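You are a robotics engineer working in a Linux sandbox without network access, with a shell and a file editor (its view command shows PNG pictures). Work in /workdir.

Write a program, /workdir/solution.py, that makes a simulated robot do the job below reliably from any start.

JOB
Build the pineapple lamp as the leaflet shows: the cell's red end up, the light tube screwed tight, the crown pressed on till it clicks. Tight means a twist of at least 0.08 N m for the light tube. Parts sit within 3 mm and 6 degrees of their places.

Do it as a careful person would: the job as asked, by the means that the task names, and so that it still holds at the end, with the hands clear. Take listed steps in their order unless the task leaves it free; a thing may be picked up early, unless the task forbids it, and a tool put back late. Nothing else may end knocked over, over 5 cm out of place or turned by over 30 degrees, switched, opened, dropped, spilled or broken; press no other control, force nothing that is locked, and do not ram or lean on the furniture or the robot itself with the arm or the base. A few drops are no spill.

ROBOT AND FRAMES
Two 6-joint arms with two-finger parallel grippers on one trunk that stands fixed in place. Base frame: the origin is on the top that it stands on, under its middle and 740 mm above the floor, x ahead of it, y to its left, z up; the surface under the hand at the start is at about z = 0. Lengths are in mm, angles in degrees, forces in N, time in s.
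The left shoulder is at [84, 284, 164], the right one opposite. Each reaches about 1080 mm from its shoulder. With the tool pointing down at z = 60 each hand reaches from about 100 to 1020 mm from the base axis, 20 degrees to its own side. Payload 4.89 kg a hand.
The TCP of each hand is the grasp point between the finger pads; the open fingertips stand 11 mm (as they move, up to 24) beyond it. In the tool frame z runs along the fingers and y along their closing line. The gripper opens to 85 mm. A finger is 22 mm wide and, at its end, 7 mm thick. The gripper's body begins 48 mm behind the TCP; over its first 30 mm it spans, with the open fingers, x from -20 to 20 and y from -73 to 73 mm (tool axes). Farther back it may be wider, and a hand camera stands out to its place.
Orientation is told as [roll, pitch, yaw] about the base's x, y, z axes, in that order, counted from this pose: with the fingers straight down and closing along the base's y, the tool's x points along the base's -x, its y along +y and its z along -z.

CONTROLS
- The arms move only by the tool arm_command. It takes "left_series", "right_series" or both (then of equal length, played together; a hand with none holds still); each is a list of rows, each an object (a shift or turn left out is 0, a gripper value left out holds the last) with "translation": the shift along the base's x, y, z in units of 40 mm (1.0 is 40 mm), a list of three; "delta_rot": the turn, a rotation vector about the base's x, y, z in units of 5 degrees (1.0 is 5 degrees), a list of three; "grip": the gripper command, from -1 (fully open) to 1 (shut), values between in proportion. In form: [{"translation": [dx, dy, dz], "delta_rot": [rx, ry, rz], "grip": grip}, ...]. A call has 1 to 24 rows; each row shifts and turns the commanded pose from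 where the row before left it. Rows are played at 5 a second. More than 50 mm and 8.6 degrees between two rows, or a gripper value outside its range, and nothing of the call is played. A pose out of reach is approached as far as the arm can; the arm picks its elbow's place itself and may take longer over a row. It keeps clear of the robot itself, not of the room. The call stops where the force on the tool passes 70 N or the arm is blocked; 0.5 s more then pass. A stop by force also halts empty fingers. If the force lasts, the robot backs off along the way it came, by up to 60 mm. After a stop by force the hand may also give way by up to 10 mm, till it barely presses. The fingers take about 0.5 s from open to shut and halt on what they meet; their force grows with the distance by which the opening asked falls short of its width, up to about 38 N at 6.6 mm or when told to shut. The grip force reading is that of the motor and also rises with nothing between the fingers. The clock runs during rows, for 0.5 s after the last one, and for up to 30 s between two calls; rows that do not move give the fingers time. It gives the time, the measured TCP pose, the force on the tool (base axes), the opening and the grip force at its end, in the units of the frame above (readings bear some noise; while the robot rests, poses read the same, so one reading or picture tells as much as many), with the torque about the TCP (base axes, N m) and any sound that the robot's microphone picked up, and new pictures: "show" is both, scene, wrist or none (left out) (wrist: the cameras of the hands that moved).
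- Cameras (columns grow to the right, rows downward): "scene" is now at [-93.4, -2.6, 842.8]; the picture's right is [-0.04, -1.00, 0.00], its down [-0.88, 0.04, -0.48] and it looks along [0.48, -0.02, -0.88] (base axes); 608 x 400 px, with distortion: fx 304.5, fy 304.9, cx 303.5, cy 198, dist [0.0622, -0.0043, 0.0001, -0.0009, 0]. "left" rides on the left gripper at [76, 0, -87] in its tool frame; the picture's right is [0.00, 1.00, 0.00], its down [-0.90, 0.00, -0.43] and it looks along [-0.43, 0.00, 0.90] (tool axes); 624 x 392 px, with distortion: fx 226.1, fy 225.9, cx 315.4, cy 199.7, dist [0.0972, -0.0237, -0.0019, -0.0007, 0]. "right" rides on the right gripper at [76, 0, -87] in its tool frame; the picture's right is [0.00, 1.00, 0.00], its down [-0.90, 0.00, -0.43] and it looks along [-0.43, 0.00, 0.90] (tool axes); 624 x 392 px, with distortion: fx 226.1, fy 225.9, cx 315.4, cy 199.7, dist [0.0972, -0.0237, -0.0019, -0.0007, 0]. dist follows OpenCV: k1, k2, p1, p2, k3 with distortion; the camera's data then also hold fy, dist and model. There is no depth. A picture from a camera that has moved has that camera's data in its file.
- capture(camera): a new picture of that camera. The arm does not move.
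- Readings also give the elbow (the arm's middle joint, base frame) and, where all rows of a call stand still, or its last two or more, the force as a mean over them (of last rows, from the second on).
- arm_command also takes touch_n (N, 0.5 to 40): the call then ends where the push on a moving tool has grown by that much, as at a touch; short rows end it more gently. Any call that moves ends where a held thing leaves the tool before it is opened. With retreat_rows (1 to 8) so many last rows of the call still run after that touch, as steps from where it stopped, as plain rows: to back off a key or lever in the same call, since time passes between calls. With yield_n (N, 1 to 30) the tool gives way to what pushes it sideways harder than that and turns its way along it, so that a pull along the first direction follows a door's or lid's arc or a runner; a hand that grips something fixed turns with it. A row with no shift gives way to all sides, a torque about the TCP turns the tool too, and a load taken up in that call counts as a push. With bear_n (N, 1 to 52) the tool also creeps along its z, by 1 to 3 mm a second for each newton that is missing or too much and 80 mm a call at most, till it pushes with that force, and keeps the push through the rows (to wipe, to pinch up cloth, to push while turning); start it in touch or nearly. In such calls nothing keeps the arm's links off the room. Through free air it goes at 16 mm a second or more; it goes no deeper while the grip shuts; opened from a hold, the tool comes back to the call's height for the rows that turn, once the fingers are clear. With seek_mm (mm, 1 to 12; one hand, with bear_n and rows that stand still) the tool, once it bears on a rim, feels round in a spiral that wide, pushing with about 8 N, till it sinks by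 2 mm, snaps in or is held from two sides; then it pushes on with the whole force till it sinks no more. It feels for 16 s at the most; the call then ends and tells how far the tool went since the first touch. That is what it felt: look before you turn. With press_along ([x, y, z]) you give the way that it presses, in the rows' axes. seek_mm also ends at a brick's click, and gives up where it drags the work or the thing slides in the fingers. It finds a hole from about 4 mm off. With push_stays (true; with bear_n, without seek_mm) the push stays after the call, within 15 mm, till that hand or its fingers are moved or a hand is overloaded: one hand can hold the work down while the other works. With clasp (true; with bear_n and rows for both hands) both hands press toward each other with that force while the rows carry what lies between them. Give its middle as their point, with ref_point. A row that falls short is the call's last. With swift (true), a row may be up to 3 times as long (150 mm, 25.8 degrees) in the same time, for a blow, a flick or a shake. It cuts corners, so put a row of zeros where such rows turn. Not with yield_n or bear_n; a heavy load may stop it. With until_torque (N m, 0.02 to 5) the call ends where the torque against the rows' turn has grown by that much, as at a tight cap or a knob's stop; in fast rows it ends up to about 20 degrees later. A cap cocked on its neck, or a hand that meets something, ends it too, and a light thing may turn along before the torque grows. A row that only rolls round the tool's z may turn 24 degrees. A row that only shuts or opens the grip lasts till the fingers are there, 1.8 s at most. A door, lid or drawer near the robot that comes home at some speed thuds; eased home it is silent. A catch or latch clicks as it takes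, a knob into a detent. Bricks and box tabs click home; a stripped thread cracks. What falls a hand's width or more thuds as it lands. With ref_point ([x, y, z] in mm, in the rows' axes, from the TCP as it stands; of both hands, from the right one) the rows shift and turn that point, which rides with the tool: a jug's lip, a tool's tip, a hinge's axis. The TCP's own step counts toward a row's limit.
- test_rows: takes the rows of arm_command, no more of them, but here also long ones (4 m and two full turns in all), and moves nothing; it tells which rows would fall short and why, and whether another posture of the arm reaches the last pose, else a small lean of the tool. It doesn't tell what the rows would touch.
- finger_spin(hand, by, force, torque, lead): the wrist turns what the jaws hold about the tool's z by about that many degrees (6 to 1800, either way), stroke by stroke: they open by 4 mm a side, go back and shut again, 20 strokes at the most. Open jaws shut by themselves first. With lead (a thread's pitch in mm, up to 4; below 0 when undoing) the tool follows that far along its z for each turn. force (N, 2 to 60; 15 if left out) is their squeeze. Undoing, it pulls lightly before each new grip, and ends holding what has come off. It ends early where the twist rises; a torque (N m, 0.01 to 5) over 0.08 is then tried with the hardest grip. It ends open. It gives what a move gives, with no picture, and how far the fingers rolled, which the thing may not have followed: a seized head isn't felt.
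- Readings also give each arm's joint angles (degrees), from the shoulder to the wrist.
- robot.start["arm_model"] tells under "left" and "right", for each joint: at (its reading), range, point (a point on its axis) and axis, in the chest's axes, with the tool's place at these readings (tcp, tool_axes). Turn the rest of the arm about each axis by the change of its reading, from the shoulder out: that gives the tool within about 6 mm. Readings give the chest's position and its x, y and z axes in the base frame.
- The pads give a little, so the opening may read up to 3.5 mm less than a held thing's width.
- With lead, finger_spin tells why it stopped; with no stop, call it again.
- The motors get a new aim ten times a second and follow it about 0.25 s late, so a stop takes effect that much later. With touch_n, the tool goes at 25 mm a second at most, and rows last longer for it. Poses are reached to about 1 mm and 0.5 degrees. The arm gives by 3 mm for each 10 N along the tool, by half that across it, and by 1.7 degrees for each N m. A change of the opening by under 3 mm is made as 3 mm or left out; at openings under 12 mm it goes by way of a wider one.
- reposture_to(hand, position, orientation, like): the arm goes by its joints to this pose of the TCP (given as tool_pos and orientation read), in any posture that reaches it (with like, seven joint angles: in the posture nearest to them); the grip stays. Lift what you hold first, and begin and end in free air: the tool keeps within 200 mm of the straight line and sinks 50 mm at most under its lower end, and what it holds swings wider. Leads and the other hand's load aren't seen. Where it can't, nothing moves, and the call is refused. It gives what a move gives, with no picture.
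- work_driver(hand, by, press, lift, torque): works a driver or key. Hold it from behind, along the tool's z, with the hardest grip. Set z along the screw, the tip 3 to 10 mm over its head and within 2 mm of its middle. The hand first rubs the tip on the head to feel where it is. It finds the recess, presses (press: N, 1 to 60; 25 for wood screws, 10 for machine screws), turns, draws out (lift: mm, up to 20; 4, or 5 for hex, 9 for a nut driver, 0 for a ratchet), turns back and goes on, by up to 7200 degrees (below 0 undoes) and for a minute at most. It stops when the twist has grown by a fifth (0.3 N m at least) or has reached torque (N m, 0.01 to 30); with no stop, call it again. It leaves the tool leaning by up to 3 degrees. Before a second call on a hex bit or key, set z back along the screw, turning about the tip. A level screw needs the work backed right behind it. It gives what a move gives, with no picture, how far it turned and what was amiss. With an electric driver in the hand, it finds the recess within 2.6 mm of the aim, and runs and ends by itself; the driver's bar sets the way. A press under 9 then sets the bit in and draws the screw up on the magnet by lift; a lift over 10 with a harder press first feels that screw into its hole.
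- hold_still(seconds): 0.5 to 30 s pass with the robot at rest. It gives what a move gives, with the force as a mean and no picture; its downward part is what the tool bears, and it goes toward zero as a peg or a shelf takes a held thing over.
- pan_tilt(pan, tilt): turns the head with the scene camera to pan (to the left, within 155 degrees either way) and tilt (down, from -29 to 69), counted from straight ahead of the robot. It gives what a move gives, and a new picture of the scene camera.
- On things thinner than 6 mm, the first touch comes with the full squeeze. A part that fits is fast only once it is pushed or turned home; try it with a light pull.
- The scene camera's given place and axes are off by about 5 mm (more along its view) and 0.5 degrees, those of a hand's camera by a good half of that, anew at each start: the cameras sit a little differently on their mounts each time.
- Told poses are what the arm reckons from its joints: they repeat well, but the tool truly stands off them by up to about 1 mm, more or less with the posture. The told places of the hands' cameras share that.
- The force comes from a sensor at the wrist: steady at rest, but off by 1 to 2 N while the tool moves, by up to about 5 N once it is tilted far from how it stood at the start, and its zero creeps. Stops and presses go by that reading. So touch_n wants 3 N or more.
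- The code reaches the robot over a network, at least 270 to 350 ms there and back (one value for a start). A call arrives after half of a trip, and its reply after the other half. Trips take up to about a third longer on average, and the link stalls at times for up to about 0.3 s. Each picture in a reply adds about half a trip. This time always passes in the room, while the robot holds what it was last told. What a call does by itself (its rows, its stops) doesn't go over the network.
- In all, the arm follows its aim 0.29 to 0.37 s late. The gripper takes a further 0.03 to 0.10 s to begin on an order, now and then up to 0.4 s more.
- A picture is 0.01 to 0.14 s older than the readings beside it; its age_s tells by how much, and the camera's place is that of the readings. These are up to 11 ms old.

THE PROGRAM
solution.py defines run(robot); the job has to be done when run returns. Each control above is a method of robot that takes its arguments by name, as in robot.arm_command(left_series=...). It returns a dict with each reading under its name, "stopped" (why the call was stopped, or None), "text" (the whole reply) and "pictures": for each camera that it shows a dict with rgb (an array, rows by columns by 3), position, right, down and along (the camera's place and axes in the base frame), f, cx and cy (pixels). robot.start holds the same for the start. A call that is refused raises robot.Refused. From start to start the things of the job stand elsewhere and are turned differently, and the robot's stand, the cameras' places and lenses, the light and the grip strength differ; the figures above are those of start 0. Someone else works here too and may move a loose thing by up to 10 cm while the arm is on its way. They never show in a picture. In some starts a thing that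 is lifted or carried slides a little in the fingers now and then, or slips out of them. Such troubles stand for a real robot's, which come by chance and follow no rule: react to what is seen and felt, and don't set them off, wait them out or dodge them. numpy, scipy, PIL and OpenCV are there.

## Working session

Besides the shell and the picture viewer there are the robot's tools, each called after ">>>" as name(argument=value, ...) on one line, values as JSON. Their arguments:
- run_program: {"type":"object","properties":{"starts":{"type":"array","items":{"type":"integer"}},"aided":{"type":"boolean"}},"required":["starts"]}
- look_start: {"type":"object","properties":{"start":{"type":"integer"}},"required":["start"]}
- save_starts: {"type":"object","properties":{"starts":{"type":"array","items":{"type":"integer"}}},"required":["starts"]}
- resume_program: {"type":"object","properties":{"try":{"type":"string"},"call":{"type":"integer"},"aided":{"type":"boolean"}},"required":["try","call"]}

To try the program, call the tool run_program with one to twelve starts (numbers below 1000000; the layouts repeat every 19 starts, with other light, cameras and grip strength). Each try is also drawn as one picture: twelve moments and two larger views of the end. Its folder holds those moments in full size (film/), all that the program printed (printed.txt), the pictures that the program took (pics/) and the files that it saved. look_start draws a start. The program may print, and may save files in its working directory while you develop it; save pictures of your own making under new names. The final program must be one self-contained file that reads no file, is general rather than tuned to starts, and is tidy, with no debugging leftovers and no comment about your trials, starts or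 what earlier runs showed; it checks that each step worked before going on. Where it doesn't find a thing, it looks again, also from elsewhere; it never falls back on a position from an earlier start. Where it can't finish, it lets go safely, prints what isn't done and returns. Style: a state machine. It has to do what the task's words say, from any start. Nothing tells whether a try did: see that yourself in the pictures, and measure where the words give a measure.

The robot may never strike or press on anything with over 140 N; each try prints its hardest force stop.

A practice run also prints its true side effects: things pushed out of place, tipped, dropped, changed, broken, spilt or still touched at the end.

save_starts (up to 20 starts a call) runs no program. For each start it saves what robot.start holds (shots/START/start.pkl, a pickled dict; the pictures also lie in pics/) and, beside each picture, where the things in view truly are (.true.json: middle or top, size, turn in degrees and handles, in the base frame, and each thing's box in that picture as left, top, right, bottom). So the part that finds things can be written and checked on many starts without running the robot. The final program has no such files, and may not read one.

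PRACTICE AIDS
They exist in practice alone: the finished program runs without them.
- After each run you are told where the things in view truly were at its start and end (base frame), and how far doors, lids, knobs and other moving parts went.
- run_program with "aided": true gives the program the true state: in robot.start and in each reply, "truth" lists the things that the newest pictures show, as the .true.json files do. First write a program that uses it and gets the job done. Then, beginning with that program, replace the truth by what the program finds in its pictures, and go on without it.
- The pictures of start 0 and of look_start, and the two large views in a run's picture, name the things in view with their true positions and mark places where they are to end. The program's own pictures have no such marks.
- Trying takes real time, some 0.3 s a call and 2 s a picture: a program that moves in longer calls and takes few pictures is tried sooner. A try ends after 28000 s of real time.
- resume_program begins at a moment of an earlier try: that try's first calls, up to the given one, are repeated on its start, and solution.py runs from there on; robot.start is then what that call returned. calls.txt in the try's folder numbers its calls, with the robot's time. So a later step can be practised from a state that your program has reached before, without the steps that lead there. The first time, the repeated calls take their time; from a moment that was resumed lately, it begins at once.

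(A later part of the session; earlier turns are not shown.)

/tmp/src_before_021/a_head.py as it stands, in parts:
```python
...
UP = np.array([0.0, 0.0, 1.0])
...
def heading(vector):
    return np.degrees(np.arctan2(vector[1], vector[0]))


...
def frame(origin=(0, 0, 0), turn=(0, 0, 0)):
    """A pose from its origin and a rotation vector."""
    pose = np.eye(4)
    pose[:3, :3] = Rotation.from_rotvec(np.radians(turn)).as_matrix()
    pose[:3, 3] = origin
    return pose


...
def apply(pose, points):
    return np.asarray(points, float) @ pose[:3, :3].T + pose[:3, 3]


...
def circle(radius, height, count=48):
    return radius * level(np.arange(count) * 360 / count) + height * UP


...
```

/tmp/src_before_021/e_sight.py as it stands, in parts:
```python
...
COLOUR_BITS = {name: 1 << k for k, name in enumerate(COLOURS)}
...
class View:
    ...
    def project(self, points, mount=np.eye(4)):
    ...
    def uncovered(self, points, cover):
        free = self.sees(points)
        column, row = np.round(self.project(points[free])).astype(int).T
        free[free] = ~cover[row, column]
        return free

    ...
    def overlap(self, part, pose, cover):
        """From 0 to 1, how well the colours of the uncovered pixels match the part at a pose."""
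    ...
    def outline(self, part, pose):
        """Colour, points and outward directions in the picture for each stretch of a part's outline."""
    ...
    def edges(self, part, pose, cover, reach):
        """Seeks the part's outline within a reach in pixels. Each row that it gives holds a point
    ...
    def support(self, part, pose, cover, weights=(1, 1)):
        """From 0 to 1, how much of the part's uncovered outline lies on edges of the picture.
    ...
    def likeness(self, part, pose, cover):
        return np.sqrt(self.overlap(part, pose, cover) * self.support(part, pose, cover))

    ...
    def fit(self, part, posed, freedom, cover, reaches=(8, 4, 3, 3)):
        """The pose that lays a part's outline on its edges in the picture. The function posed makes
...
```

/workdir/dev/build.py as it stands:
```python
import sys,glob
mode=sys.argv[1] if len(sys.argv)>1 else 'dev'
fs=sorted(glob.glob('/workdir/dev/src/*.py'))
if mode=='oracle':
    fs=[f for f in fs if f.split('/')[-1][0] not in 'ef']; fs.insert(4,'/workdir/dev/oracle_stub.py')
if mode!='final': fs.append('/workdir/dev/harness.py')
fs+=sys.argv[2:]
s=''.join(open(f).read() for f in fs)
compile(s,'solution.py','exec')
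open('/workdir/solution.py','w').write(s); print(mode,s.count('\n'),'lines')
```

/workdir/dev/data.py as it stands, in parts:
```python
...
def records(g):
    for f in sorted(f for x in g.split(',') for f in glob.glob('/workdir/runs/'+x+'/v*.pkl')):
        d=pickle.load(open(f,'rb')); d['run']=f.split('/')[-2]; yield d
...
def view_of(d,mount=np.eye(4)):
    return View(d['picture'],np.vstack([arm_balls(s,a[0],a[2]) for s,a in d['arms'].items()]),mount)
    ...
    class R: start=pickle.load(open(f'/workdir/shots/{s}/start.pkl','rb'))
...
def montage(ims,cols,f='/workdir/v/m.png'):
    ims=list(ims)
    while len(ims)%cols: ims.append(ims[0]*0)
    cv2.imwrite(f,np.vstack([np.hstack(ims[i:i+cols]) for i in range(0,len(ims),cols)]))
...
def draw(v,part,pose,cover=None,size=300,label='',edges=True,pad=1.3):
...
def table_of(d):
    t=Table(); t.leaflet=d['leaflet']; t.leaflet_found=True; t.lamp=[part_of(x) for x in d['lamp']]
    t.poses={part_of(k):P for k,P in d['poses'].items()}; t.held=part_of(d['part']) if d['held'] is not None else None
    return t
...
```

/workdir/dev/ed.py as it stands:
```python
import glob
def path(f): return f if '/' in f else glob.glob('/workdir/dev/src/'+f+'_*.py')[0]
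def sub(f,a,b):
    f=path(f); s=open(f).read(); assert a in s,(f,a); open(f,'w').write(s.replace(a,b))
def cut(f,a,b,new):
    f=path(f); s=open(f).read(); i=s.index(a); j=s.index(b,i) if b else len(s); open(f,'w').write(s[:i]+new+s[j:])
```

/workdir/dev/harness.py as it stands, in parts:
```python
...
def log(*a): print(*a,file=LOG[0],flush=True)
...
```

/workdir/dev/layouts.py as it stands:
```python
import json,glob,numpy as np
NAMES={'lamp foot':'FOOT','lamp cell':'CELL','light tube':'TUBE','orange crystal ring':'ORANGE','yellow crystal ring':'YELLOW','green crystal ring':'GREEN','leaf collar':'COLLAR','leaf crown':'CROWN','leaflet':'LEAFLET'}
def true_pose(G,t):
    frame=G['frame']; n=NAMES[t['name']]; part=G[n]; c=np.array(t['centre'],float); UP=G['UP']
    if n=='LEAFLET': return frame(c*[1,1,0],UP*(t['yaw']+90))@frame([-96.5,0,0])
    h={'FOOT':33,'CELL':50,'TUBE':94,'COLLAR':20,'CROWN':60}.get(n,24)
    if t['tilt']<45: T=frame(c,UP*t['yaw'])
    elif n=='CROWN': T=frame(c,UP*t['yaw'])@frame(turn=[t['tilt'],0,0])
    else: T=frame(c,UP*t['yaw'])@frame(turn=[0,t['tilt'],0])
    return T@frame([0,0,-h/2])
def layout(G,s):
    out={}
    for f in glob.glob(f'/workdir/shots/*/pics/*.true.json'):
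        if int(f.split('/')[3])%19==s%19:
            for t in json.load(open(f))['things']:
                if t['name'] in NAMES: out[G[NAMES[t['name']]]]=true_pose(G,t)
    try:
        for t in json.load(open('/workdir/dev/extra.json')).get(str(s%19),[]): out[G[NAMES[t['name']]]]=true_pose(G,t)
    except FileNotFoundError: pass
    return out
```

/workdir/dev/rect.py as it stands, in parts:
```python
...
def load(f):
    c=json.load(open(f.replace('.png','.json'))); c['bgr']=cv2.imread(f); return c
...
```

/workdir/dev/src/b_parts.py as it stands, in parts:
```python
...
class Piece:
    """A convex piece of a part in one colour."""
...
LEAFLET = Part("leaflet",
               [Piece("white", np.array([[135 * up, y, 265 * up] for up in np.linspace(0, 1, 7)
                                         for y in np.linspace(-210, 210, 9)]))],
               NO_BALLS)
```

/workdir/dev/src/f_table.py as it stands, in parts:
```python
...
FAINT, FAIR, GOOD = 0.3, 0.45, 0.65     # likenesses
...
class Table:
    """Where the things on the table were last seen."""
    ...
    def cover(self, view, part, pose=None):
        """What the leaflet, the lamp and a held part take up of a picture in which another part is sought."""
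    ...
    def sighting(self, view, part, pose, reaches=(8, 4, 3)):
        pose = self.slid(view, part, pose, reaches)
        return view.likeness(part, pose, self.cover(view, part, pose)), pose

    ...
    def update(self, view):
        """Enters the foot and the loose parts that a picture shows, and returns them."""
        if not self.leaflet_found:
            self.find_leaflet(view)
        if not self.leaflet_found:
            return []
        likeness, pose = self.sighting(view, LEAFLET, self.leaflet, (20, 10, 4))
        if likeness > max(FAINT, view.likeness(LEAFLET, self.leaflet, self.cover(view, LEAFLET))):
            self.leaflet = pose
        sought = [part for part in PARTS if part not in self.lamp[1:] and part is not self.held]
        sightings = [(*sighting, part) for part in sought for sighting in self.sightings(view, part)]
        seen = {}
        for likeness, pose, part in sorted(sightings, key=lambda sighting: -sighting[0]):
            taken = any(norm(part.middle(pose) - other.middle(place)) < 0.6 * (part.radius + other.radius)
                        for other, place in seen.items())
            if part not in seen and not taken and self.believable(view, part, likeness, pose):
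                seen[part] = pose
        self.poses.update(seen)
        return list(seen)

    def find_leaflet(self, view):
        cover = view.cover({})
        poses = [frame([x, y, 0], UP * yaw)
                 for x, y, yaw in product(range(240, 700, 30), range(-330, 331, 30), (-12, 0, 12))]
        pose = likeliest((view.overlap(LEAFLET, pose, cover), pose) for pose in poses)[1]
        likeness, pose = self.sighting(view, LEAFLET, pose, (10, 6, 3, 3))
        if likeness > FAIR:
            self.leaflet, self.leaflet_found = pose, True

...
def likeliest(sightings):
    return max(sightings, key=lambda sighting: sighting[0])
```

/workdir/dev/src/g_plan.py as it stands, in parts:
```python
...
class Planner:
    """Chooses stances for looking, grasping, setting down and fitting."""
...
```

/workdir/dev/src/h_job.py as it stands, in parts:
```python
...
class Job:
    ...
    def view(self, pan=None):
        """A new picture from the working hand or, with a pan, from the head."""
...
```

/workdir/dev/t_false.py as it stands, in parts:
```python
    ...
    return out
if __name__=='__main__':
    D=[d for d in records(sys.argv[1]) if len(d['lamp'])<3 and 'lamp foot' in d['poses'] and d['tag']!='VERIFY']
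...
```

```bash
cd /workdir/dev && python - <<'E'
import pickle,numpy as np,cv2
ims=[]
for k in (13,14,21,23):
    d=pickle.load(open(f'/workdir/runs/027_start135/v{k:03d}.pkl','rb'))
    im=d['picture']['rgb'][:,:,::-1].copy(); cv2.putText(im,f"{k} {d['hand']}",(5,20),0,.6,(0,255,255),2); ims.append(cv2.resize(im,(624,392)))
cv2.imwrite('/workdir/v/s135.png',np.vstack([np.hstack(ims[:2]),np.hstack(ims[2:])]))
E
```

```text
(no output)
```

View /workdir/v/s135.png

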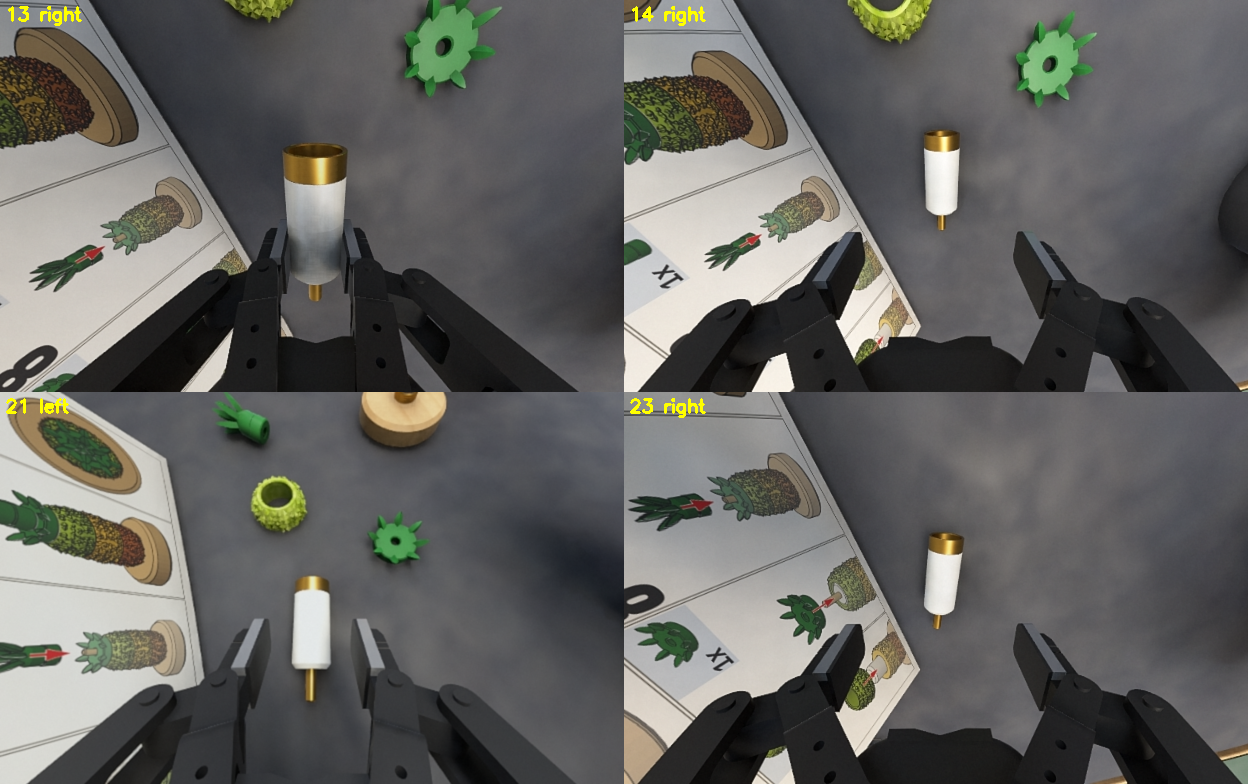

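```bash
cd /workdir/dev && cat data.py | head -70; ls /workdir/shots | head -50 | tr '\n' ' '; python - <<'E'
import re,glob,numpy as np
T={127:(525,-36,-90),128:(634,-40,-95),129:(608,150,-93),130:(552,-26,-93),131:(600,206,-78),132:(427,16,-91),133:(603,151,-92),134:(632,85,-97),135:(527,179,-101),136:(532,88,-90)}
for s,(x,y,a) in T.items():
    a=np.radians(a+90); ex=np.array([np.cos(a),np.sin(a)]); ey=np.array([-ex[1],ex[0]]); o=np.array([x,y])-96.5*ex
    L=np.array([[float(u),float(v)] for u,v in re.findall(r'leaflet \[\s*(-?[\d.]+)\s+(-?[\d.]+)\s*\]',open(f'/workdir/runs/027_start{s}/log.txt').read())])-o
    print(s,'x err first %.0f range %.0f..%.0f'%((L@ex)[0],(L@ex).min(),(L@ex).max()),'| y err first %.0f range %.0f..%.0f'%((L@ey)[0],(L@ey).min(),(L@ey).max()))
E
```

```text
import sys,glob,pickle,time,json
sys.path.insert(0,'/workdir/dev')
for f in sorted(glob.glob('/workdir/dev/src/*.py'))+['/workdir/dev/harness.py']: exec(compile(open(f).read(),f,'exec'))
import layouts
def records(g):
    for f in sorted(f for x in g.split(',') for f in glob.glob('/workdir/runs/'+x+'/v*.pkl')):
        d=pickle.load(open(f,'rb')); d['run']=f.split('/')[-2]; yield d
def part_of(n): return next(p for p in PARTS if p.name==n)
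def truths(d): return {globals()[NAMES[k]]:true_pose(t) for k,t in d['truth'].items() if k in NAMES}
def view_of(d,mount=np.eye(4)):
    return View(d['picture'],np.vstack([arm_balls(s,a[0],a[2]) for s,a in d['arms'].items()]),mount)
def shot(s):
    class R: start=pickle.load(open(f'/workdir/shots/{s}/start.pkl','rb'))
    arms=[Arm(R,x) for x in('left','right')]
    return R.start,np.vstack([arm_balls(a.side,a.stance,a.opening) for a in arms]),layouts.layout(globals(),s)
SHOTS=sorted(int(f.split('/')[-1]) for f in glob.glob('/workdir/shots/*'))
def montage(ims,cols,f='/workdir/v/m.png'):
    ims=list(ims)
    while len(ims)%cols: ims.append(ims[0]*0)
    cv2.imwrite(f,np.vstack([np.hstack(ims[i:i+cols]) for i in range(0,len(ims),cols)]))
def on_table(pose): return lambda n: frame(pose[:3,3]+[n[0],n[1],0],UP*n[2])@frame(-pose[:3,3])@pose
def draw(v,part,pose,cover=None,size=300,label='',edges=True,pad=1.3):
    px=v.project(apply(pose,part.points)); c=(px.min(0)+px.max(0))/2; h=max(np.ptp(px,axis=0).max()*pad/2,12); k=size/(2*h)
    M=np.array([[-k,0,size/2+k*c[0]],[0,-k,size/2+k*c[1]]])
    im=cv2.warpAffine(v.rgb,M,(size,size),flags=cv2.INTER_CUBIC); im=np.ascontiguousarray((255*np.clip(im/2.6,0,1)**.75).astype(np.uint8)[...,::-1])
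    def pts(p,col):
        for q in p@M[:,:2].T+M[:,2]: cv2.circle(im,tuple(np.round(q*16).astype(int).tolist()),16,col,-1,cv2.LINE_AA,4)
    for col,p,o in v.outline(part,pose):
        if len(p): pts(v.project(apply(pose,p)),(255,0,255))
    if edges: pts(v.edges(part,pose,v.cover({}) if cover is None else cover,3)[:,3:5],(255,255,0))
    cv2.putText(im,label,(2,11),0,.38,(0,255,255),1)
    return im
def table_of(d):
    t=Table(); t.leaflet=d['leaflet']; t.leaflet_found=True; t.lamp=[part_of(x) for x in d['lamp']]
    t.poses={part_of(k):P for k,P in d['poses'].items()}; t.held=part_of(d['part']) if d['held'] is not None else None
    return t
LOG[0]=open('/dev/null','w')
0 1 10 11 12 13 14 15 16 17 18 19 2 20 21 23 25 27 28 29 3 30 31 32 33 34 35 36 38 39 4 40 41 42 43 44 45 46 47 48 49 5 50 51 52 53 54 55 56 57 127 x err first 22 range 2..22 | y err first -1 range -19..5
128 x err first 22 range 6..22 | y err first 3 range -7..5
129 x err first 5 range 4..21 | y err first 2 range -6..4
130 x err first 9 range 4..14 | y err first 7 range -16..7
131 x err first 4 range 4..15 | y err first -1 range -20..5
132 x err first 11 range -2..20 | y err first -4 range -13..8
133 x err first 3 range 0..20 | y err first -4 range -13..13
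134 x err first 25 range 6..25 | y err first 0 range -31..6
135 x err first 37 range 0..37 | y err first -21 range -49..-0
136 x err first 18 range -2..20 | y err first 6 range -14..8
```

```bash
cd /workdir/dev && export OMP_NUM_THREADS=1 && cat > t_leaf.py <<'E'
from data import *
T={127:(525,-36,-90),128:(634,-40,-95),129:(608,150,-93),130:(552,-26,-93),131:(600,206,-78),132:(427,16,-91),133:(603,151,-92),134:(632,85,-97),135:(527,179,-101),136:(532,88,-90)}
def tl(s):
    x,y,a=T[s]; return frame([x,y,0],UP*(a+90))@frame([-96.5,0,0])
if __name__=='__main__':
    s=int(sys.argv[1]); ims=[]; R=list(records(f'027_start{s}'))
    for d,n in zip(R,R[1:]):
        v=view_of(d,d['mount']); t=table_of(d); new=n['leaflet']; e=np.linalg.inv(tl(s))@new
        c=t.cover(v,LEAFLET)
        if not np.allclose(new,d['leaflet']):
            print(d['id'],d['hand'],d['tag'],e[:2,3].round(),round(heading(e[:3,0]),1),'old %.2f new %.2f true %.2f'%tuple(v.likeness(LEAFLET,p,c) for p in (d['leaflet'],new,tl(s)@frame([8,0,0]))))
            if str(d['id']) in sys.argv[2:]:
                im=np.ascontiguousarray(d['picture']['rgb'][:,:,::-1])
                for col,p,o in v.outline(LEAFLET,new):
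                    for q in v.project(apply(new,p)): cv2.circle(im,tuple(q.astype(int).tolist()),1,(255,0,255),-1)
                for q in v.edges(LEAFLET,new,c,4)[:,3:5]: cv2.circle(im,tuple(q.astype(int).tolist()),1,(255,255,0),-1)
                ims.append(cv2.resize(im,(624,392)))
    if ims: montage(ims,2)
E
python t_leaf.py 135 0 25 26 22
```

```text
0 None SURVEY [ 37. -20.] 11.8 old 0.10 new 0.55 true 0.53
11 right FIND [  8. -19.] -0.4 old 0.02 new 0.35 true 0.36
13 right SET_DOWN [  3. -14.] -0.4 old 0.02 new 0.48 true 0.05
14 right FIND [ 3. -7.] -0.4 old 0.48 new 0.49 true 0.06
15 left CALIBRATE [11. -0.] -0.2 old 0.00 new 0.38 true 0.24
21 left PICK [ 2. -0.] 0.2 old 0.03 new 0.48 true 0.02
22 None SURVEY [10. -6.] 0.6 old 0.46 new 0.63 true 0.51
23 right FIND [  2. -17.] -0.5 old 0.18 new 0.49 true 0.16
24 right PICK [  3. -20.] -0.3 old 0.31 new 0.51 true 0.13
25 right SET_DOWN [  4. -28.] -0.3 old 0.44 new 0.51 true 0.12
26 right FIND [  3. -36.] -0.4 old 0.42 new 0.51 true 0.07
27 left PICK [  4. -35.] 1.6 old 0.38 new 0.45 true 0.23
28 left SET_DOWN [  3. -22.] 0.2 old 0.16 new 0.34 true 0.05
29 right FIND [  3. -29.] -0.4 old 0.41 new 0.52 true 0.06
41 right FIND [  3. -40.] -0.4 old 0.30 new 0.33 true 0.20
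45 right FIND [  5. -40.] -0.5 old 0.22 new 0.40 true 0.12
46 right PICK [  6. -40.] -0.5 old 0.29 new 0.34 true 0.17
50 right PICK [  0. -49.] -0.3 old 0.16 new 0.44 true 0.11
```

View /workdir/v/m.png

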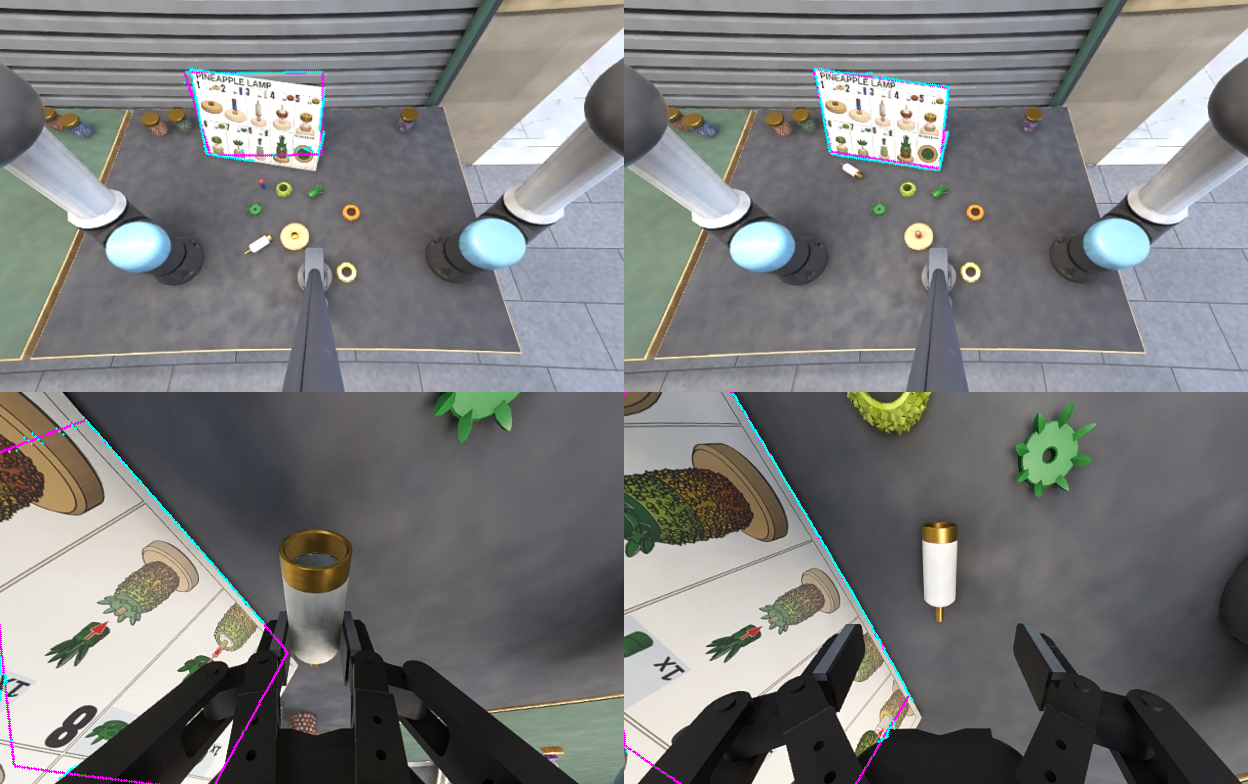

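```bash
cd /workdir/dev && export OMP_NUM_THREADS=1 && cat layouts.py && ls /workdir/runs | awk -F_ '{print $1}' | uniq -c | tr '\n' ' ' && python - <<'E'
from t_leaf import *
for s in T:
    L=layouts.layout(globals(),s%19); print(s, (np.linalg.inv(tl(s))@L[LEAFLET])[:2,3].round(), round(heading((np.linalg.inv(tl(s))@L[LEAFLET])[:3,0]),1))
E
```

```text
import json,glob,numpy as np
NAMES={'lamp foot':'FOOT','lamp cell':'CELL','light tube':'TUBE','orange crystal ring':'ORANGE','yellow crystal ring':'YELLOW','green crystal ring':'GREEN','leaf collar':'COLLAR','leaf crown':'CROWN','leaflet':'LEAFLET'}
def true_pose(G,t):
    frame=G['frame']; n=NAMES[t['name']]; part=G[n]; c=np.array(t['centre'],float); UP=G['UP']
    if n=='LEAFLET': return frame(c*[1,1,0],UP*(t['yaw']+90))@frame([-96.5,0,0])
    h={'FOOT':33,'CELL':50,'TUBE':94,'COLLAR':20,'CROWN':60}.get(n,24)
    if t['tilt']<45: T=frame(c,UP*t['yaw'])
    elif n=='CROWN': T=frame(c,UP*t['yaw'])@frame(turn=[t['tilt'],0,0])
    else: T=frame(c,UP*t['yaw'])@frame(turn=[0,t['tilt'],0])
    return T@frame([0,0,-h/2])
def layout(G,s):
    out={}
    for f in glob.glob(f'/workdir/shots/*/pics/*.true.json'):
        if int(f.split('/')[3])%19==s%19:
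            for t in json.load(open(f))['things']:
                if t['name'] in NAMES: out[G[NAMES[t['name']]]]=true_pose(G,t)
    try:
        for t in json.load(open('/workdir/dev/extra.json')).get(str(s%19),[]): out[G[NAMES[t['name']]]]=true_pose(G,t)
    except FileNotFoundError: pass
    return out
      1 002       1 003       1 004       1 005       1 006       1 007       1 008       1 009       1 010       1 011       1 012       2 013       6 014       4 018      12 019      12 020       4 021       6 022       4 023       3 024       3 025       3 026      10 027 127 [0. 0.] 0.0
128 [ 0. -0.] 0.0
129 [0. 0.] -0.0
130 [0. 0.] -0.0
131 [0. 0.] 0.0
132 [-0.  0.] 0.0
133 [-0.  0.] -0.0
134 [0. 0.] -0.0
135 [0. 0.] -0.0
136 [0. 0.] 0.0
```

```bash
cd /workdir/dev && export OMP_NUM_THREADS=1 && cat > t_leaf2.py <<'E'
from data import *
LAY={s:layouts.layout(globals(),s)[LEAFLET] for s in range(19)}
corn=np.array([[0,-210,0],[0,210,0.]])
def err(P,s):
    e=apply(np.linalg.inv(LAY[s%19]@frame([3,0,0]))@P,corn)-corn
    return e[np.abs(e[:,0]).argmax(),0],e[:,1].mean()
mode=sys.argv[1]
runs=sorted(r.split('/')[-1] for g in sys.argv[2].split(',') for r in glob.glob('/workdir/runs/'+g))
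out=[]
for r in runs:
    s=int(r.split('start')[1]); R=records(r)
    d=next(R,None)
    if d is None or d['hand']: continue
    t=Table(); v=view_of(d); t0=time.process_time(); t.find_leaflet(v); dt=time.process_time()-t0
    l=v.likeness(LEAFLET,t.leaflet,v.cover({})); E=[err(t.leaflet,s)]
    if mode=='first':
        print(r,t.leaflet_found,'%.2f'%l,np.round(E[0]),'%.1fs'%dt); out.append(E[0]); continue
    t.sightings=lambda *a:[]
    for d in [d,*R]:
        if d['tag'] in('ALIGN','VERIFY'): continue
        u=table_of(d); t.poses,t.lamp,t.held=u.poses,u.lamp,u.held
        t.update(view_of(d,d['mount'])); E.append(err(t.leaflet,s))
    E=np.array(E); out+=list(E); print(r,'x %.0f..%.0f y %.0f..%.0f'%(E[:,0].min(),E[:,0].max(),E[:,1].min(),E[:,1].max()))
out=np.array(out); print('pct',np.percentile(out,[0,5,50,95,100],axis=0).T)
E
(python t_leaf2.py first '014*,018*,019*,020*,027*' > /tmp/a.txt &  python t_leaf2.py all '019*,027*' > /tmp/b.txt; wait); cat /tmp/a.txt | paste - - ; cat /tmp/b.txt | paste - -
```

```text
014_start10 True 0.64 [ -5. -10.] 0.6s	014_start22 True 0.63 [8. 7.] 0.7s
014_start24 True 0.68 [13. -6.] 0.8s	014_start26 True 0.63 [22. -4.] 0.9s
014_start30 False 0.00 [ -65. -163.] 0.8s	014_start37 True 0.71 [10.  9.] 0.8s
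018_start100 True 0.59 [21. -6.] 0.9s	018_start101 True 0.64 [34.  5.] 0.6s
018_start102 True 0.59 [15.  0.] 0.9s	018_start30 False 0.00 [ -65. -163.] 0.7s
019_start103 True 0.60 [13. -9.] 0.7s	019_start104 True 0.51 [21. -3.] 1.0s
019_start105 True 0.52 [11.  2.] 0.8s	019_start106 True 0.55 [25. 10.] 0.8s
019_start107 True 0.73 [13. -5.] 0.6s	019_start108 True 0.65 [15.  5.] 0.8s
019_start109 True 0.64 [14. -1.] 0.8s	019_start110 True 0.65 [21. -3.] 0.8s
019_start111 True 0.63 [15. 12.] 0.8s	019_start112 True 0.69 [-8. -4.] 0.8s
019_start113 True 0.64 [ 6. -4.] 0.8s	019_start114 True 0.63 [ 23. -12.] 0.8s
020_start115 True 0.60 [ 9. -2.] 0.9s	020_start116 True 0.54 [ 73. -10.] 0.8s
020_start117 True 0.61 [10.  7.] 0.7s	020_start118 True 0.73 [-8.  2.] 0.8s
020_start119 True 0.76 [ 7. -7.] 0.7s	020_start120 True 0.62 [51. 18.] 0.6s
020_start121 True 0.59 [23.  4.] 0.8s	020_start122 True 0.73 [16. 11.] 0.7s
020_start123 True 0.68 [17. -9.] 0.6s	020_start124 True 0.63 [15.  2.] 0.6s
020_start125 True 0.59 [17.  2.] 0.7s	020_start126 True 0.57 [23. -8.] 0.6s
027_start127 True 0.54 [20. -1.] 0.8s	027_start128 True 0.72 [20.  3.] 0.6s
027_start129 True 0.70 [3. 2.] 0.8s	027_start130 True 0.64 [13.  9.] 0.7s
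027_start131 True 0.66 [ 4. -1.] 0.7s	027_start132 True 0.65 [12. -4.] 0.8s
027_start133 True 0.64 [-2. -5.] 0.7s	027_start134 True 0.60 [23. -0.] 0.6s
027_start135 True 0.54 [ 77. -20.] 0.6s	027_start136 True 0.65 [19.  6.] 0.5s
pct [[ -65.16   -8.29   15.19   48.23   76.93]	 [-162.95  -18.63   -1.11   10.79   18.03]]
019_start103 x 3..21 y -9..15	019_start104 x 1..21 y -10..45
019_start105 x -3..29 y -4..39	019_start106 x -10..25 y -8..10
019_start107 x -28..13 y -5..26	019_start108 x -6..15 y -2..11
019_start109 x -8..14 y -6..11	019_start110 x 3..21 y -5..-1
019_start111 x 2..17 y -13..12	019_start112 x -8..11 y -20..6
019_start113 x -2..6 y -8..7	019_start114 x -4..62 y -19..18
027_start127 x -3..23 y -19..5	027_start128 x 4..20 y -7..5
027_start129 x 3..20 y -6..5	027_start130 x 3..13 y -16..9
027_start131 x 1..13 y -20..5	027_start132 x -6..18 y -13..8
027_start133 x -3..18 y -13..13	027_start134 x 5..25 y -31..6
027_start135 x -4..77 y -49..-0	027_start136 x -6..19 y -14..8
pct [[-27.61  -3.24   4.69  20.83  77.31]	 [-49.22 -19.01  -0.61  11.17  45.09]]
```

```bash
cd /workdir/dev && export OMP_NUM_THREADS=1 && cat > t_leaf3.py <<'E'
from data import *
ims=[]
for r in sys.argv[1:]:
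    s=int(r.split('start')[1]); d=next(records(r)); v=view_of(d); t=Table(); t.find_leaflet(v); L=layouts.layout(globals(),s)[LEAFLET]
    P=t.leaflet if t.leaflet_found else L
    a=draw(v,LEAFLET,P,size=310,label=r+' %.2f %.2f'%(v.overlap(LEAFLET,P,v.cover({})),v.support(LEAFLET,P,v.cover({}))))
    v.rgb=np.dstack([(v.colours&COLOUR_BITS['white']>0)*2.0]*3).astype(np.float32)
    ims+=[a,draw(v,LEAFLET,P,size=310,edges=False)]
montage(ims,4)
E
python t_leaf3.py 018_start30 020_start116 020_start120 018_start101 019_start106 027_start134
```

```text
(no output)
```

View /workdir/v/m.png

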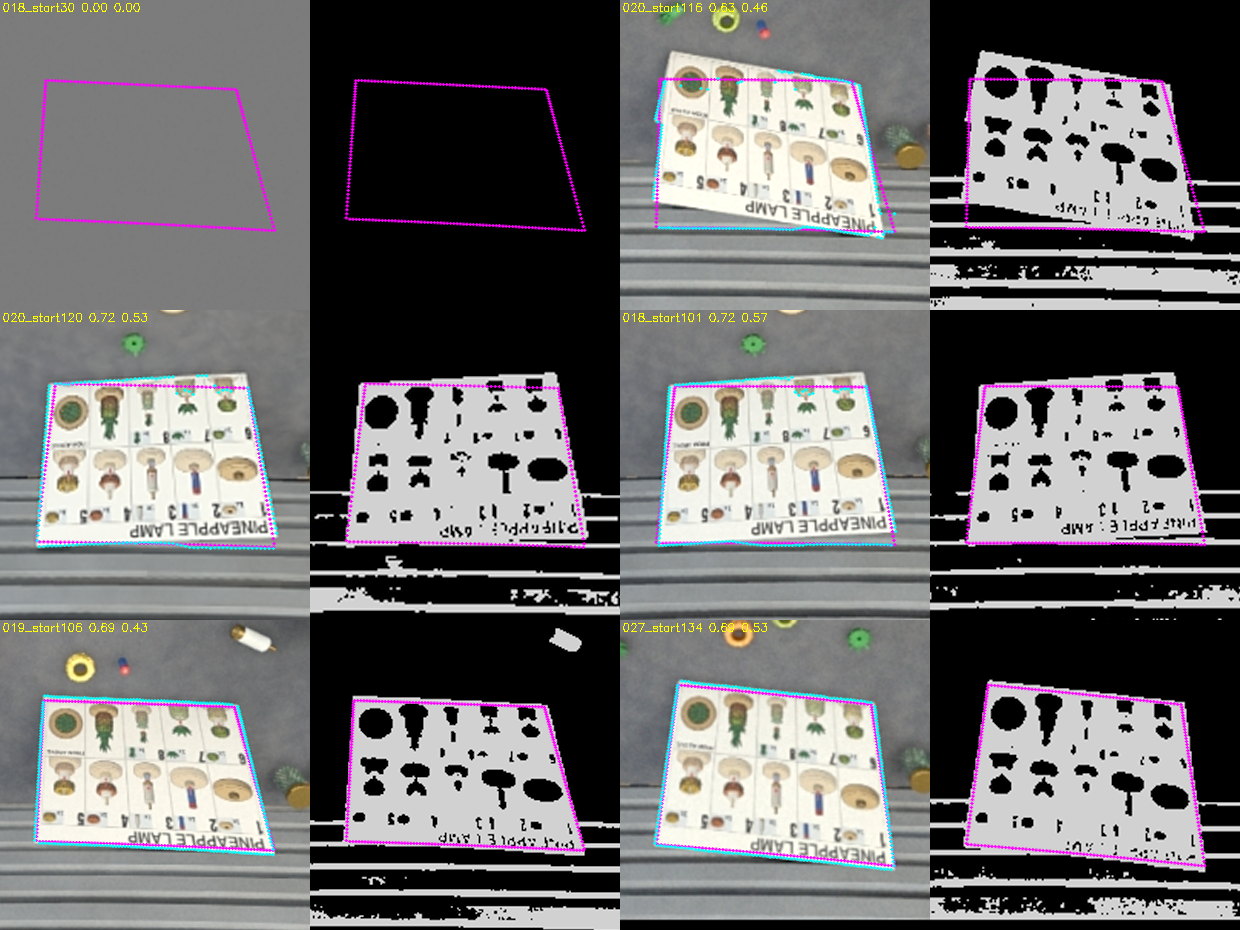

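```bash
cd /workdir/dev && export OMP_NUM_THREADS=1 && cp -r src src_027 && python - <<'E'
from ed import *
sub('b','''               [Piece("white", np.array([[135 * up, y, 265 * up] for up in np.linspace(0, 1, 7)
                                         for y in np.linspace(-210, 210, 9)]))],''','''               [Piece("white", np.array([[138 * up, y, 271 * up] for up in np.linspace(0, 1, 17)
                                         for y in np.linspace(-212, 212, 23)]))],''')
cut('f','''        poses = [frame([x, y, 0], UP * yaw)''','''        if likeness > FAIR:
            self.leaflet''','''
        def fitted(yaw):
            poses = (frame([x, y, 0], UP * yaw) for x, y in product(range(240, 700, 30), range(-330, 331, 30)))
            start = max(poses, key=lambda pose: view.overlap(LEAFLET, pose, cover))
            return self.sighting(view, LEAFLET, start, (10, 6, 3, 3))

        likeness, pose = likeliest(map(fitted, range(-18, 19, 6)))
''')
E
grep -n -A16 "def find_leaflet" src/f_table.py; (python t_leaf2.py first '014*,018*,019*,020*,027*' > /tmp/a.txt &  python t_leaf2.py all '019*,027*' > /tmp/b.txt; wait); cat /tmp/a.txt | paste - - ; cat /tmp/b.txt | paste - -
```

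```text
119:    def find_leaflet(self, view):
120-        cover = view.cover({})
121-
122-        def fitted(yaw):
123-            poses = (frame([x, y, 0], UP * yaw) for x, y in product(range(240, 700, 30), range(-330, 331, 30)))
124-            start = max(poses, key=lambda pose: view.overlap(LEAFLET, pose, cover))
125-            return self.sighting(view, LEAFLET, start, (10, 6, 3, 3))
126-
127-        likeness, pose = likeliest(map(fitted, range(-18, 19, 6)))
128-        if likeness > FAIR:
129-            self.leaflet, self.leaflet_found = pose, True
130-
131-    def locate(self, view, part):
132-        """The pose of a part that should be in a picture."""
133-        likeness, pose = self.sighting(view, part, self.poses[part])
134-        if likeness > GOOD:
135-            self.poses[part] = pose
014_start10 True 0.72 [ 9. -8.] 2.5s	014_start22 True 0.82 [7. 8.] 2.0s
014_start24 True 0.77 [ 6. -6.] 2.2s	014_start26 True 0.76 [13. -3.] 2.6s
014_start30 False 0.00 [ -65. -163.] 2.5s	014_start37 True 0.73 [ 2. 10.] 2.2s
018_start100 True 0.78 [15. -4.] 2.4s	018_start101 True 0.75 [-7. -7.] 2.3s
018_start102 True 0.78 [9. 2.] 2.1s	018_start30 False 0.00 [ -65. -163.] 1.7s
019_start103 True 0.82 [ 8. -9.] 1.6s	019_start104 True 0.77 [17. -2.] 2.6s
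019_start105 True 0.74 [9. 1.] 2.0s	019_start106 True 0.75 [17. 12.] 2.4s
019_start107 True 0.83 [ 7. -5.] 2.2s	019_start108 True 0.74 [19.  5.] 2.3s
019_start109 True 0.81 [12.  3.] 2.3s	019_start110 True 0.79 [11. -1.] 2.4s
019_start111 True 0.77 [11. 16.] 3.0s	019_start112 True 0.62 [-15.  -7.] 2.5s
019_start113 True 0.73 [ 7. -1.] 2.6s	019_start114 True 0.81 [ 14. -10.] 2.2s
020_start115 True 0.80 [ 7. -1.] 2.6s	020_start116 True 0.73 [4. 2.] 2.4s
020_start117 True 0.83 [7. 8.] 2.2s	020_start118 True 0.66 [-15.   2.] 2.6s
020_start119 True 0.77 [-4. -7.] 1.9s	020_start120 True 0.83 [14.  8.] 1.9s
020_start121 True 0.79 [13.  5.] 2.2s	020_start122 True 0.80 [ 8. 11.] 2.4s
020_start123 True 0.80 [12. -6.] 2.1s	020_start124 True 0.76 [13.  7.] 2.2s
020_start125 True 0.75 [8. 4.] 2.6s	020_start126 True 0.80 [19. -9.] 2.7s
027_start127 True 0.79 [14. -1.] 2.9s	027_start128 True 0.84 [14.  3.] 2.4s
027_start129 True 0.76 [-5.  2.] 2.3s	027_start130 True 0.80 [ 8. 10.] 1.9s
027_start131 True 0.68 [-9. -3.] 2.5s	027_start132 True 0.74 [14. -1.] 2.3s
027_start133 True 0.77 [ 3. -2.] 2.6s	027_start134 True 0.80 [21.  2.] 2.6s
027_start135 True 0.71 [-2. -9.] 2.5s	027_start136 True 0.83 [13.  6.] 2.6s
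pct [[ -65.16  -15.43    8.31   18.6    20.97]	 [-162.95   -9.73   -0.62   10.58   15.87]]
019_start103 x 3..21 y -9..13	019_start104 x 1..17 y -8..43
019_start105 x -23..18 y -4..5	019_start106 x -4..17 y -6..46
019_start107 x -38..10 y -5..24	019_start108 x -6..73 y 0..9
019_start109 x -8..12 y 3..9	019_start110 x 5..17 y -3..1
019_start111 x 2..17 y -11..16	019_start112 x -15..11 y -18..4
019_start113 x -2..7 y -7..5	019_start114 x -4..49 y -11..20
027_start127 x -6..76 y -17..9	027_start128 x -12..14 y 1..4
027_start129 x -5..20 y -4..4	027_start130 x 2..12 y -74..10
027_start131 x -9..13 y -18..4	027_start132 x -6..14 y -4..6
027_start133 x -3..33 y -5..5	027_start134 x 5..22 y -16..7
027_start135 x -5..9 y -9..11	027_start136 x -9..19 y -12..6
pct [[-37.92  -4.71   4.62  20.12  76.33]	 [-73.62  -8.75   1.01  15.85  45.79]]
```

```bash
cd /workdir/dev && export OMP_NUM_THREADS=1 && python - <<'E'
from ed import *
sub('f','''        likeness, pose = self.sighting(view, LEAFLET, self.leaflet, (20, 10, 4))
        if likeness > max(FAINT, view.likeness(LEAFLET, self.leaflet, self.cover(view, LEAFLET))):
            self.leaflet = pose
''','''        self.range_leaflet(view)
''')
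sub('f','''    def locate(self, view, part):''','''    def range_leaflet(self, view):
        """Corrects how far back the leaflet stands; a close picture shows too little of it for more."""
        cover = self.cover(view, LEAFLET)
        bottom = apply(self.leaflet, LEAFLET.points[LEAFLET.points[:, 2] == 0])
        if view.uncovered(bottom, cover).mean() > 0.3:
            pose = view.fit(LEAFLET, lambda back: self.leaflet @ frame([*back, 0, 0]), [40], cover, (20, 10, 4))
            if view.likeness(LEAFLET, pose, cover) > max(FAINT, view.likeness(LEAFLET, self.leaflet, cover)):
                self.leaflet = pose

    def locate(self, view, part):''')
E
(python t_leaf2.py all '018*,020*' > /tmp/a.txt &  python t_leaf2.py all '019*,027*' > /tmp/b.txt; wait); cat /tmp/a.txt | paste - - ; cat /tmp/b.txt | paste - -
```

```text
018_start100 x 1..15 y -4..-4	018_start101 x -7..8 y -7..-7
018_start102 x 1..10 y 2..2	018_start30 x -65..7 y -163..-3
020_start115 x 7..9 y -1..-1	020_start116 x -4..19 y 2..3
020_start117 x -5..8 y 8..8	020_start118 x -15..14 y 1..2
020_start119 x -6..14 y -7..-7	020_start120 x -2..14 y 8..8
020_start121 x -2..13 y 5..5	020_start122 x -3..13 y 11..11
020_start123 x -2..12 y -6..-6	020_start124 x -3..13 y 7..7
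020_start125 x 1..8 y 4..4	020_start126 x 8..19 y -9..-9
pct [[ -65.16   -5.66    4.77   15.51   19.25]	 [-162.95   -8.7     1.94   10.7    10.76]]
019_start103 x 2..21 y -9..-9	019_start104 x 5..19 y -3..-2
019_start105 x 3..9 y 1..1	019_start106 x -2..17 y 12..12
019_start107 x 2..8 y -5..-5	019_start108 x -8..19 y 5..5
019_start109 x 6..12 y 3..3	019_start110 x 5..12 y -1..-1
019_start111 x 3..18 y 16..16	019_start112 x -15..9 y -7..-7
019_start113 x -2..7 y -1..-1	019_start114 x -3..19 y -10..-10
027_start127 x -2..20 y -1..-1	027_start128 x 3..14 y 3..3
027_start129 x -5..11 y 2..2	027_start130 x 4..13 y 9..10
027_start131 x -9..5 y -3..-3	027_start132 x -6..14 y -1..-1
027_start133 x -3..20 y -2..-2	027_start134 x 6..21 y 2..2
027_start135 x -5..9 y -9..-9	027_start136 x -6..13 y 6..6
pct [[-15.34  -4.61   5.47  18.54  20.97]	 [ -9.95  -9.01  -0.64  15.87  15.93]]
```

```bash
cd /workdir/dev && export OMP_NUM_THREADS=1 && python - <<'E'
from ed import *
sub('f','''        if not self.leaflet_found:
            self.find_leaflet(view)
        if not self.leaflet_found:
            return []
        self.range_leaflet(view)
''','''        if not (self.leaflet_found and self.check_leaflet(view)):
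            self.find_leaflet(view)
        if not self.leaflet_found:
            return []
''')
cut('f','''    def range_leaflet(self, view):''','''    def locate(self, view, part):''','''    def check_leaflet(self, view):
        """Corrects how far back the leaflet stands. False if it is in plain view but not in its place."""
        cover = self.cover(view, LEAFLET)
        shown = view.uncovered(apply(self.leaflet, LEAFLET.points), cover)
        if shown[LEAFLET.points[:, 2] == 0].mean() < 0.3:
            return True
        likeness = view.likeness(LEAFLET, self.leaflet, cover)
        pose = view.fit(LEAFLET, lambda back: self.leaflet @ frame([*back, 0, 0]), [40], cover, (20, 10, 4))
        if view.likeness(LEAFLET, pose, cover) > max(FAINT, likeness):
            likeness, self.leaflet = view.likeness(LEAFLET, pose, cover), pose
        return likeness > FAIR or shown.mean() < 0.9

''')
sub('./t_leaf2.py',"    t.sightings=lambda *a:[]\n","""    t.sightings=lambda *a:[]; N=[0]; ff=t.find_leaflet
    def cnt(v): N[0]+=1; ff(v)
    t.find_leaflet=cnt
    if mode=='moved': t.leaflet=t.leaflet@frame([50,-70,0],[0,0,8])
""")
sub('./t_leaf2.py',"E[:,1].max()))","E[:,1].max()),'finds',N[0],'end',E[-1].round())")
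E
(python t_leaf2.py all '018*,019*,027*' > /tmp/a.txt &  (python t_leaf2.py all '020*'; python t_leaf2.py moved '027*') > /tmp/b.txt; wait); cat /tmp/a.txt | paste - - ; cat /tmp/b.txt | paste - -
```

```text
018_start100 x 1..15 y -4..-4 finds 0 end [ 1. -4.]	018_start101 x -7..8 y -7..-7 finds 0 end [-4. -7.]
018_start102 x 1..10 y 2..2 finds 0 end [5. 2.]	018_start30 x -65..7 y -163..-3 finds 4 end [ 2. -3.]
019_start103 x 2..21 y -9..-9 finds 0 end [ 5. -9.]	019_start104 x 5..19 y -3..-2 finds 0 end [ 9. -3.]
019_start105 x 3..9 y 1..1 finds 0 end [4. 1.]	019_start106 x -2..17 y 12..12 finds 0 end [ 3. 12.]
019_start107 x 2..8 y -5..-5 finds 0 end [ 8. -5.]	019_start108 x -8..19 y 5..5 finds 0 end [12.  5.]
019_start109 x 6..12 y 3..3 finds 0 end [6. 3.]	019_start110 x 5..12 y -1..-1 finds 0 end [12. -1.]
019_start111 x 3..18 y 16..16 finds 0 end [ 6. 16.]	019_start112 x -15..9 y -7..-7 finds 0 end [ 7. -7.]
019_start113 x -2..7 y -1..-1 finds 0 end [-1. -1.]	019_start114 x -3..19 y -10..-10 finds 0 end [ 19. -10.]
027_start127 x -2..20 y -1..-1 finds 0 end [20. -1.]	027_start128 x 3..14 y 3..3 finds 0 end [4. 3.]
027_start129 x -5..11 y 2..2 finds 0 end [11.  2.]	027_start130 x 4..13 y 9..10 finds 0 end [4. 9.]
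027_start131 x -9..5 y -3..-3 finds 0 end [ 5. -3.]	027_start132 x -6..14 y -1..-1 finds 0 end [ 2. -1.]
027_start133 x -3..20 y -2..-2 finds 0 end [ 6. -2.]	027_start134 x 6..21 y 2..2 finds 0 end [7. 2.]
027_start135 x -5..9 y -9..-9 finds 0 end [-5. -9.]	027_start136 x -6..13 y 6..6 finds 0 end [6. 6.]
pct [[ -65.16   -5.91    4.93   17.59   20.97]	 [-162.95   -9.01   -1.25   12.7    15.93]]
020_start115 x 7..9 y -1..-1 finds 0 end [ 7. -1.]	020_start116 x -4..19 y 2..3 finds 0 end [19.  2.]
020_start117 x -5..8 y 8..8 finds 0 end [8. 8.]	020_start118 x -15..14 y 1..2 finds 0 end [14.  1.]
020_start119 x -6..14 y -7..-7 finds 0 end [ 4. -7.]	020_start120 x -2..14 y 8..8 finds 0 end [2. 8.]
020_start121 x -2..13 y 5..5 finds 0 end [4. 5.]	020_start122 x -3..13 y 11..11 finds 0 end [ 7. 11.]
020_start123 x -2..12 y -6..-6 finds 0 end [ 3. -6.]	020_start124 x -3..13 y 7..7 finds 0 end [2. 7.]
020_start125 x 1..8 y 4..4 finds 0 end [2. 4.]	020_start126 x 8..19 y -9..-9 finds 0 end [ 8. -9.]
pct [[-15.45  -5.16   6.09  18.85  19.25]	 [ -9.04  -8.7    3.62  10.7   10.76]]
027_start127 x -2..20 y -1..-1 finds 1 end [20. -1.]	027_start128 x 3..14 y 3..3 finds 1 end [4. 3.]
027_start129 x -5..11 y 2..2 finds 1 end [11.  2.]	027_start130 x 4..13 y 9..10 finds 1 end [4. 9.]
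027_start131 x -9..5 y -3..-3 finds 1 end [ 5. -3.]	027_start132 x -6..14 y -1..-1 finds 1 end [ 2. -1.]
027_start133 x -3..20 y -2..-2 finds 1 end [ 6. -2.]	027_start134 x 6..21 y 2..2 finds 1 end [7. 2.]
027_start135 x -5..9 y -9..-9 finds 1 end [-5. -9.]	027_start136 x -6..13 y 6..6 finds 1 end [6. 6.]
pct [[-8.7  -4.19  4.29 17.23 20.97]	 [-9.03 -9.01 -0.59  9.49  9.54]]
```

```bash
cd /workdir/dev && cat > x_nudge.py <<'E'

_choose=Planner.choose_grasp; NUDGED=set()
def choose(self,part):
    if part not in NUDGED:
        NUDGED.add(part); return None
    return _choose(self,part)
Planner.choose_grasp=choose
E
python build.py dev x_nudge.py
```

```text
dev 1823 lines
```

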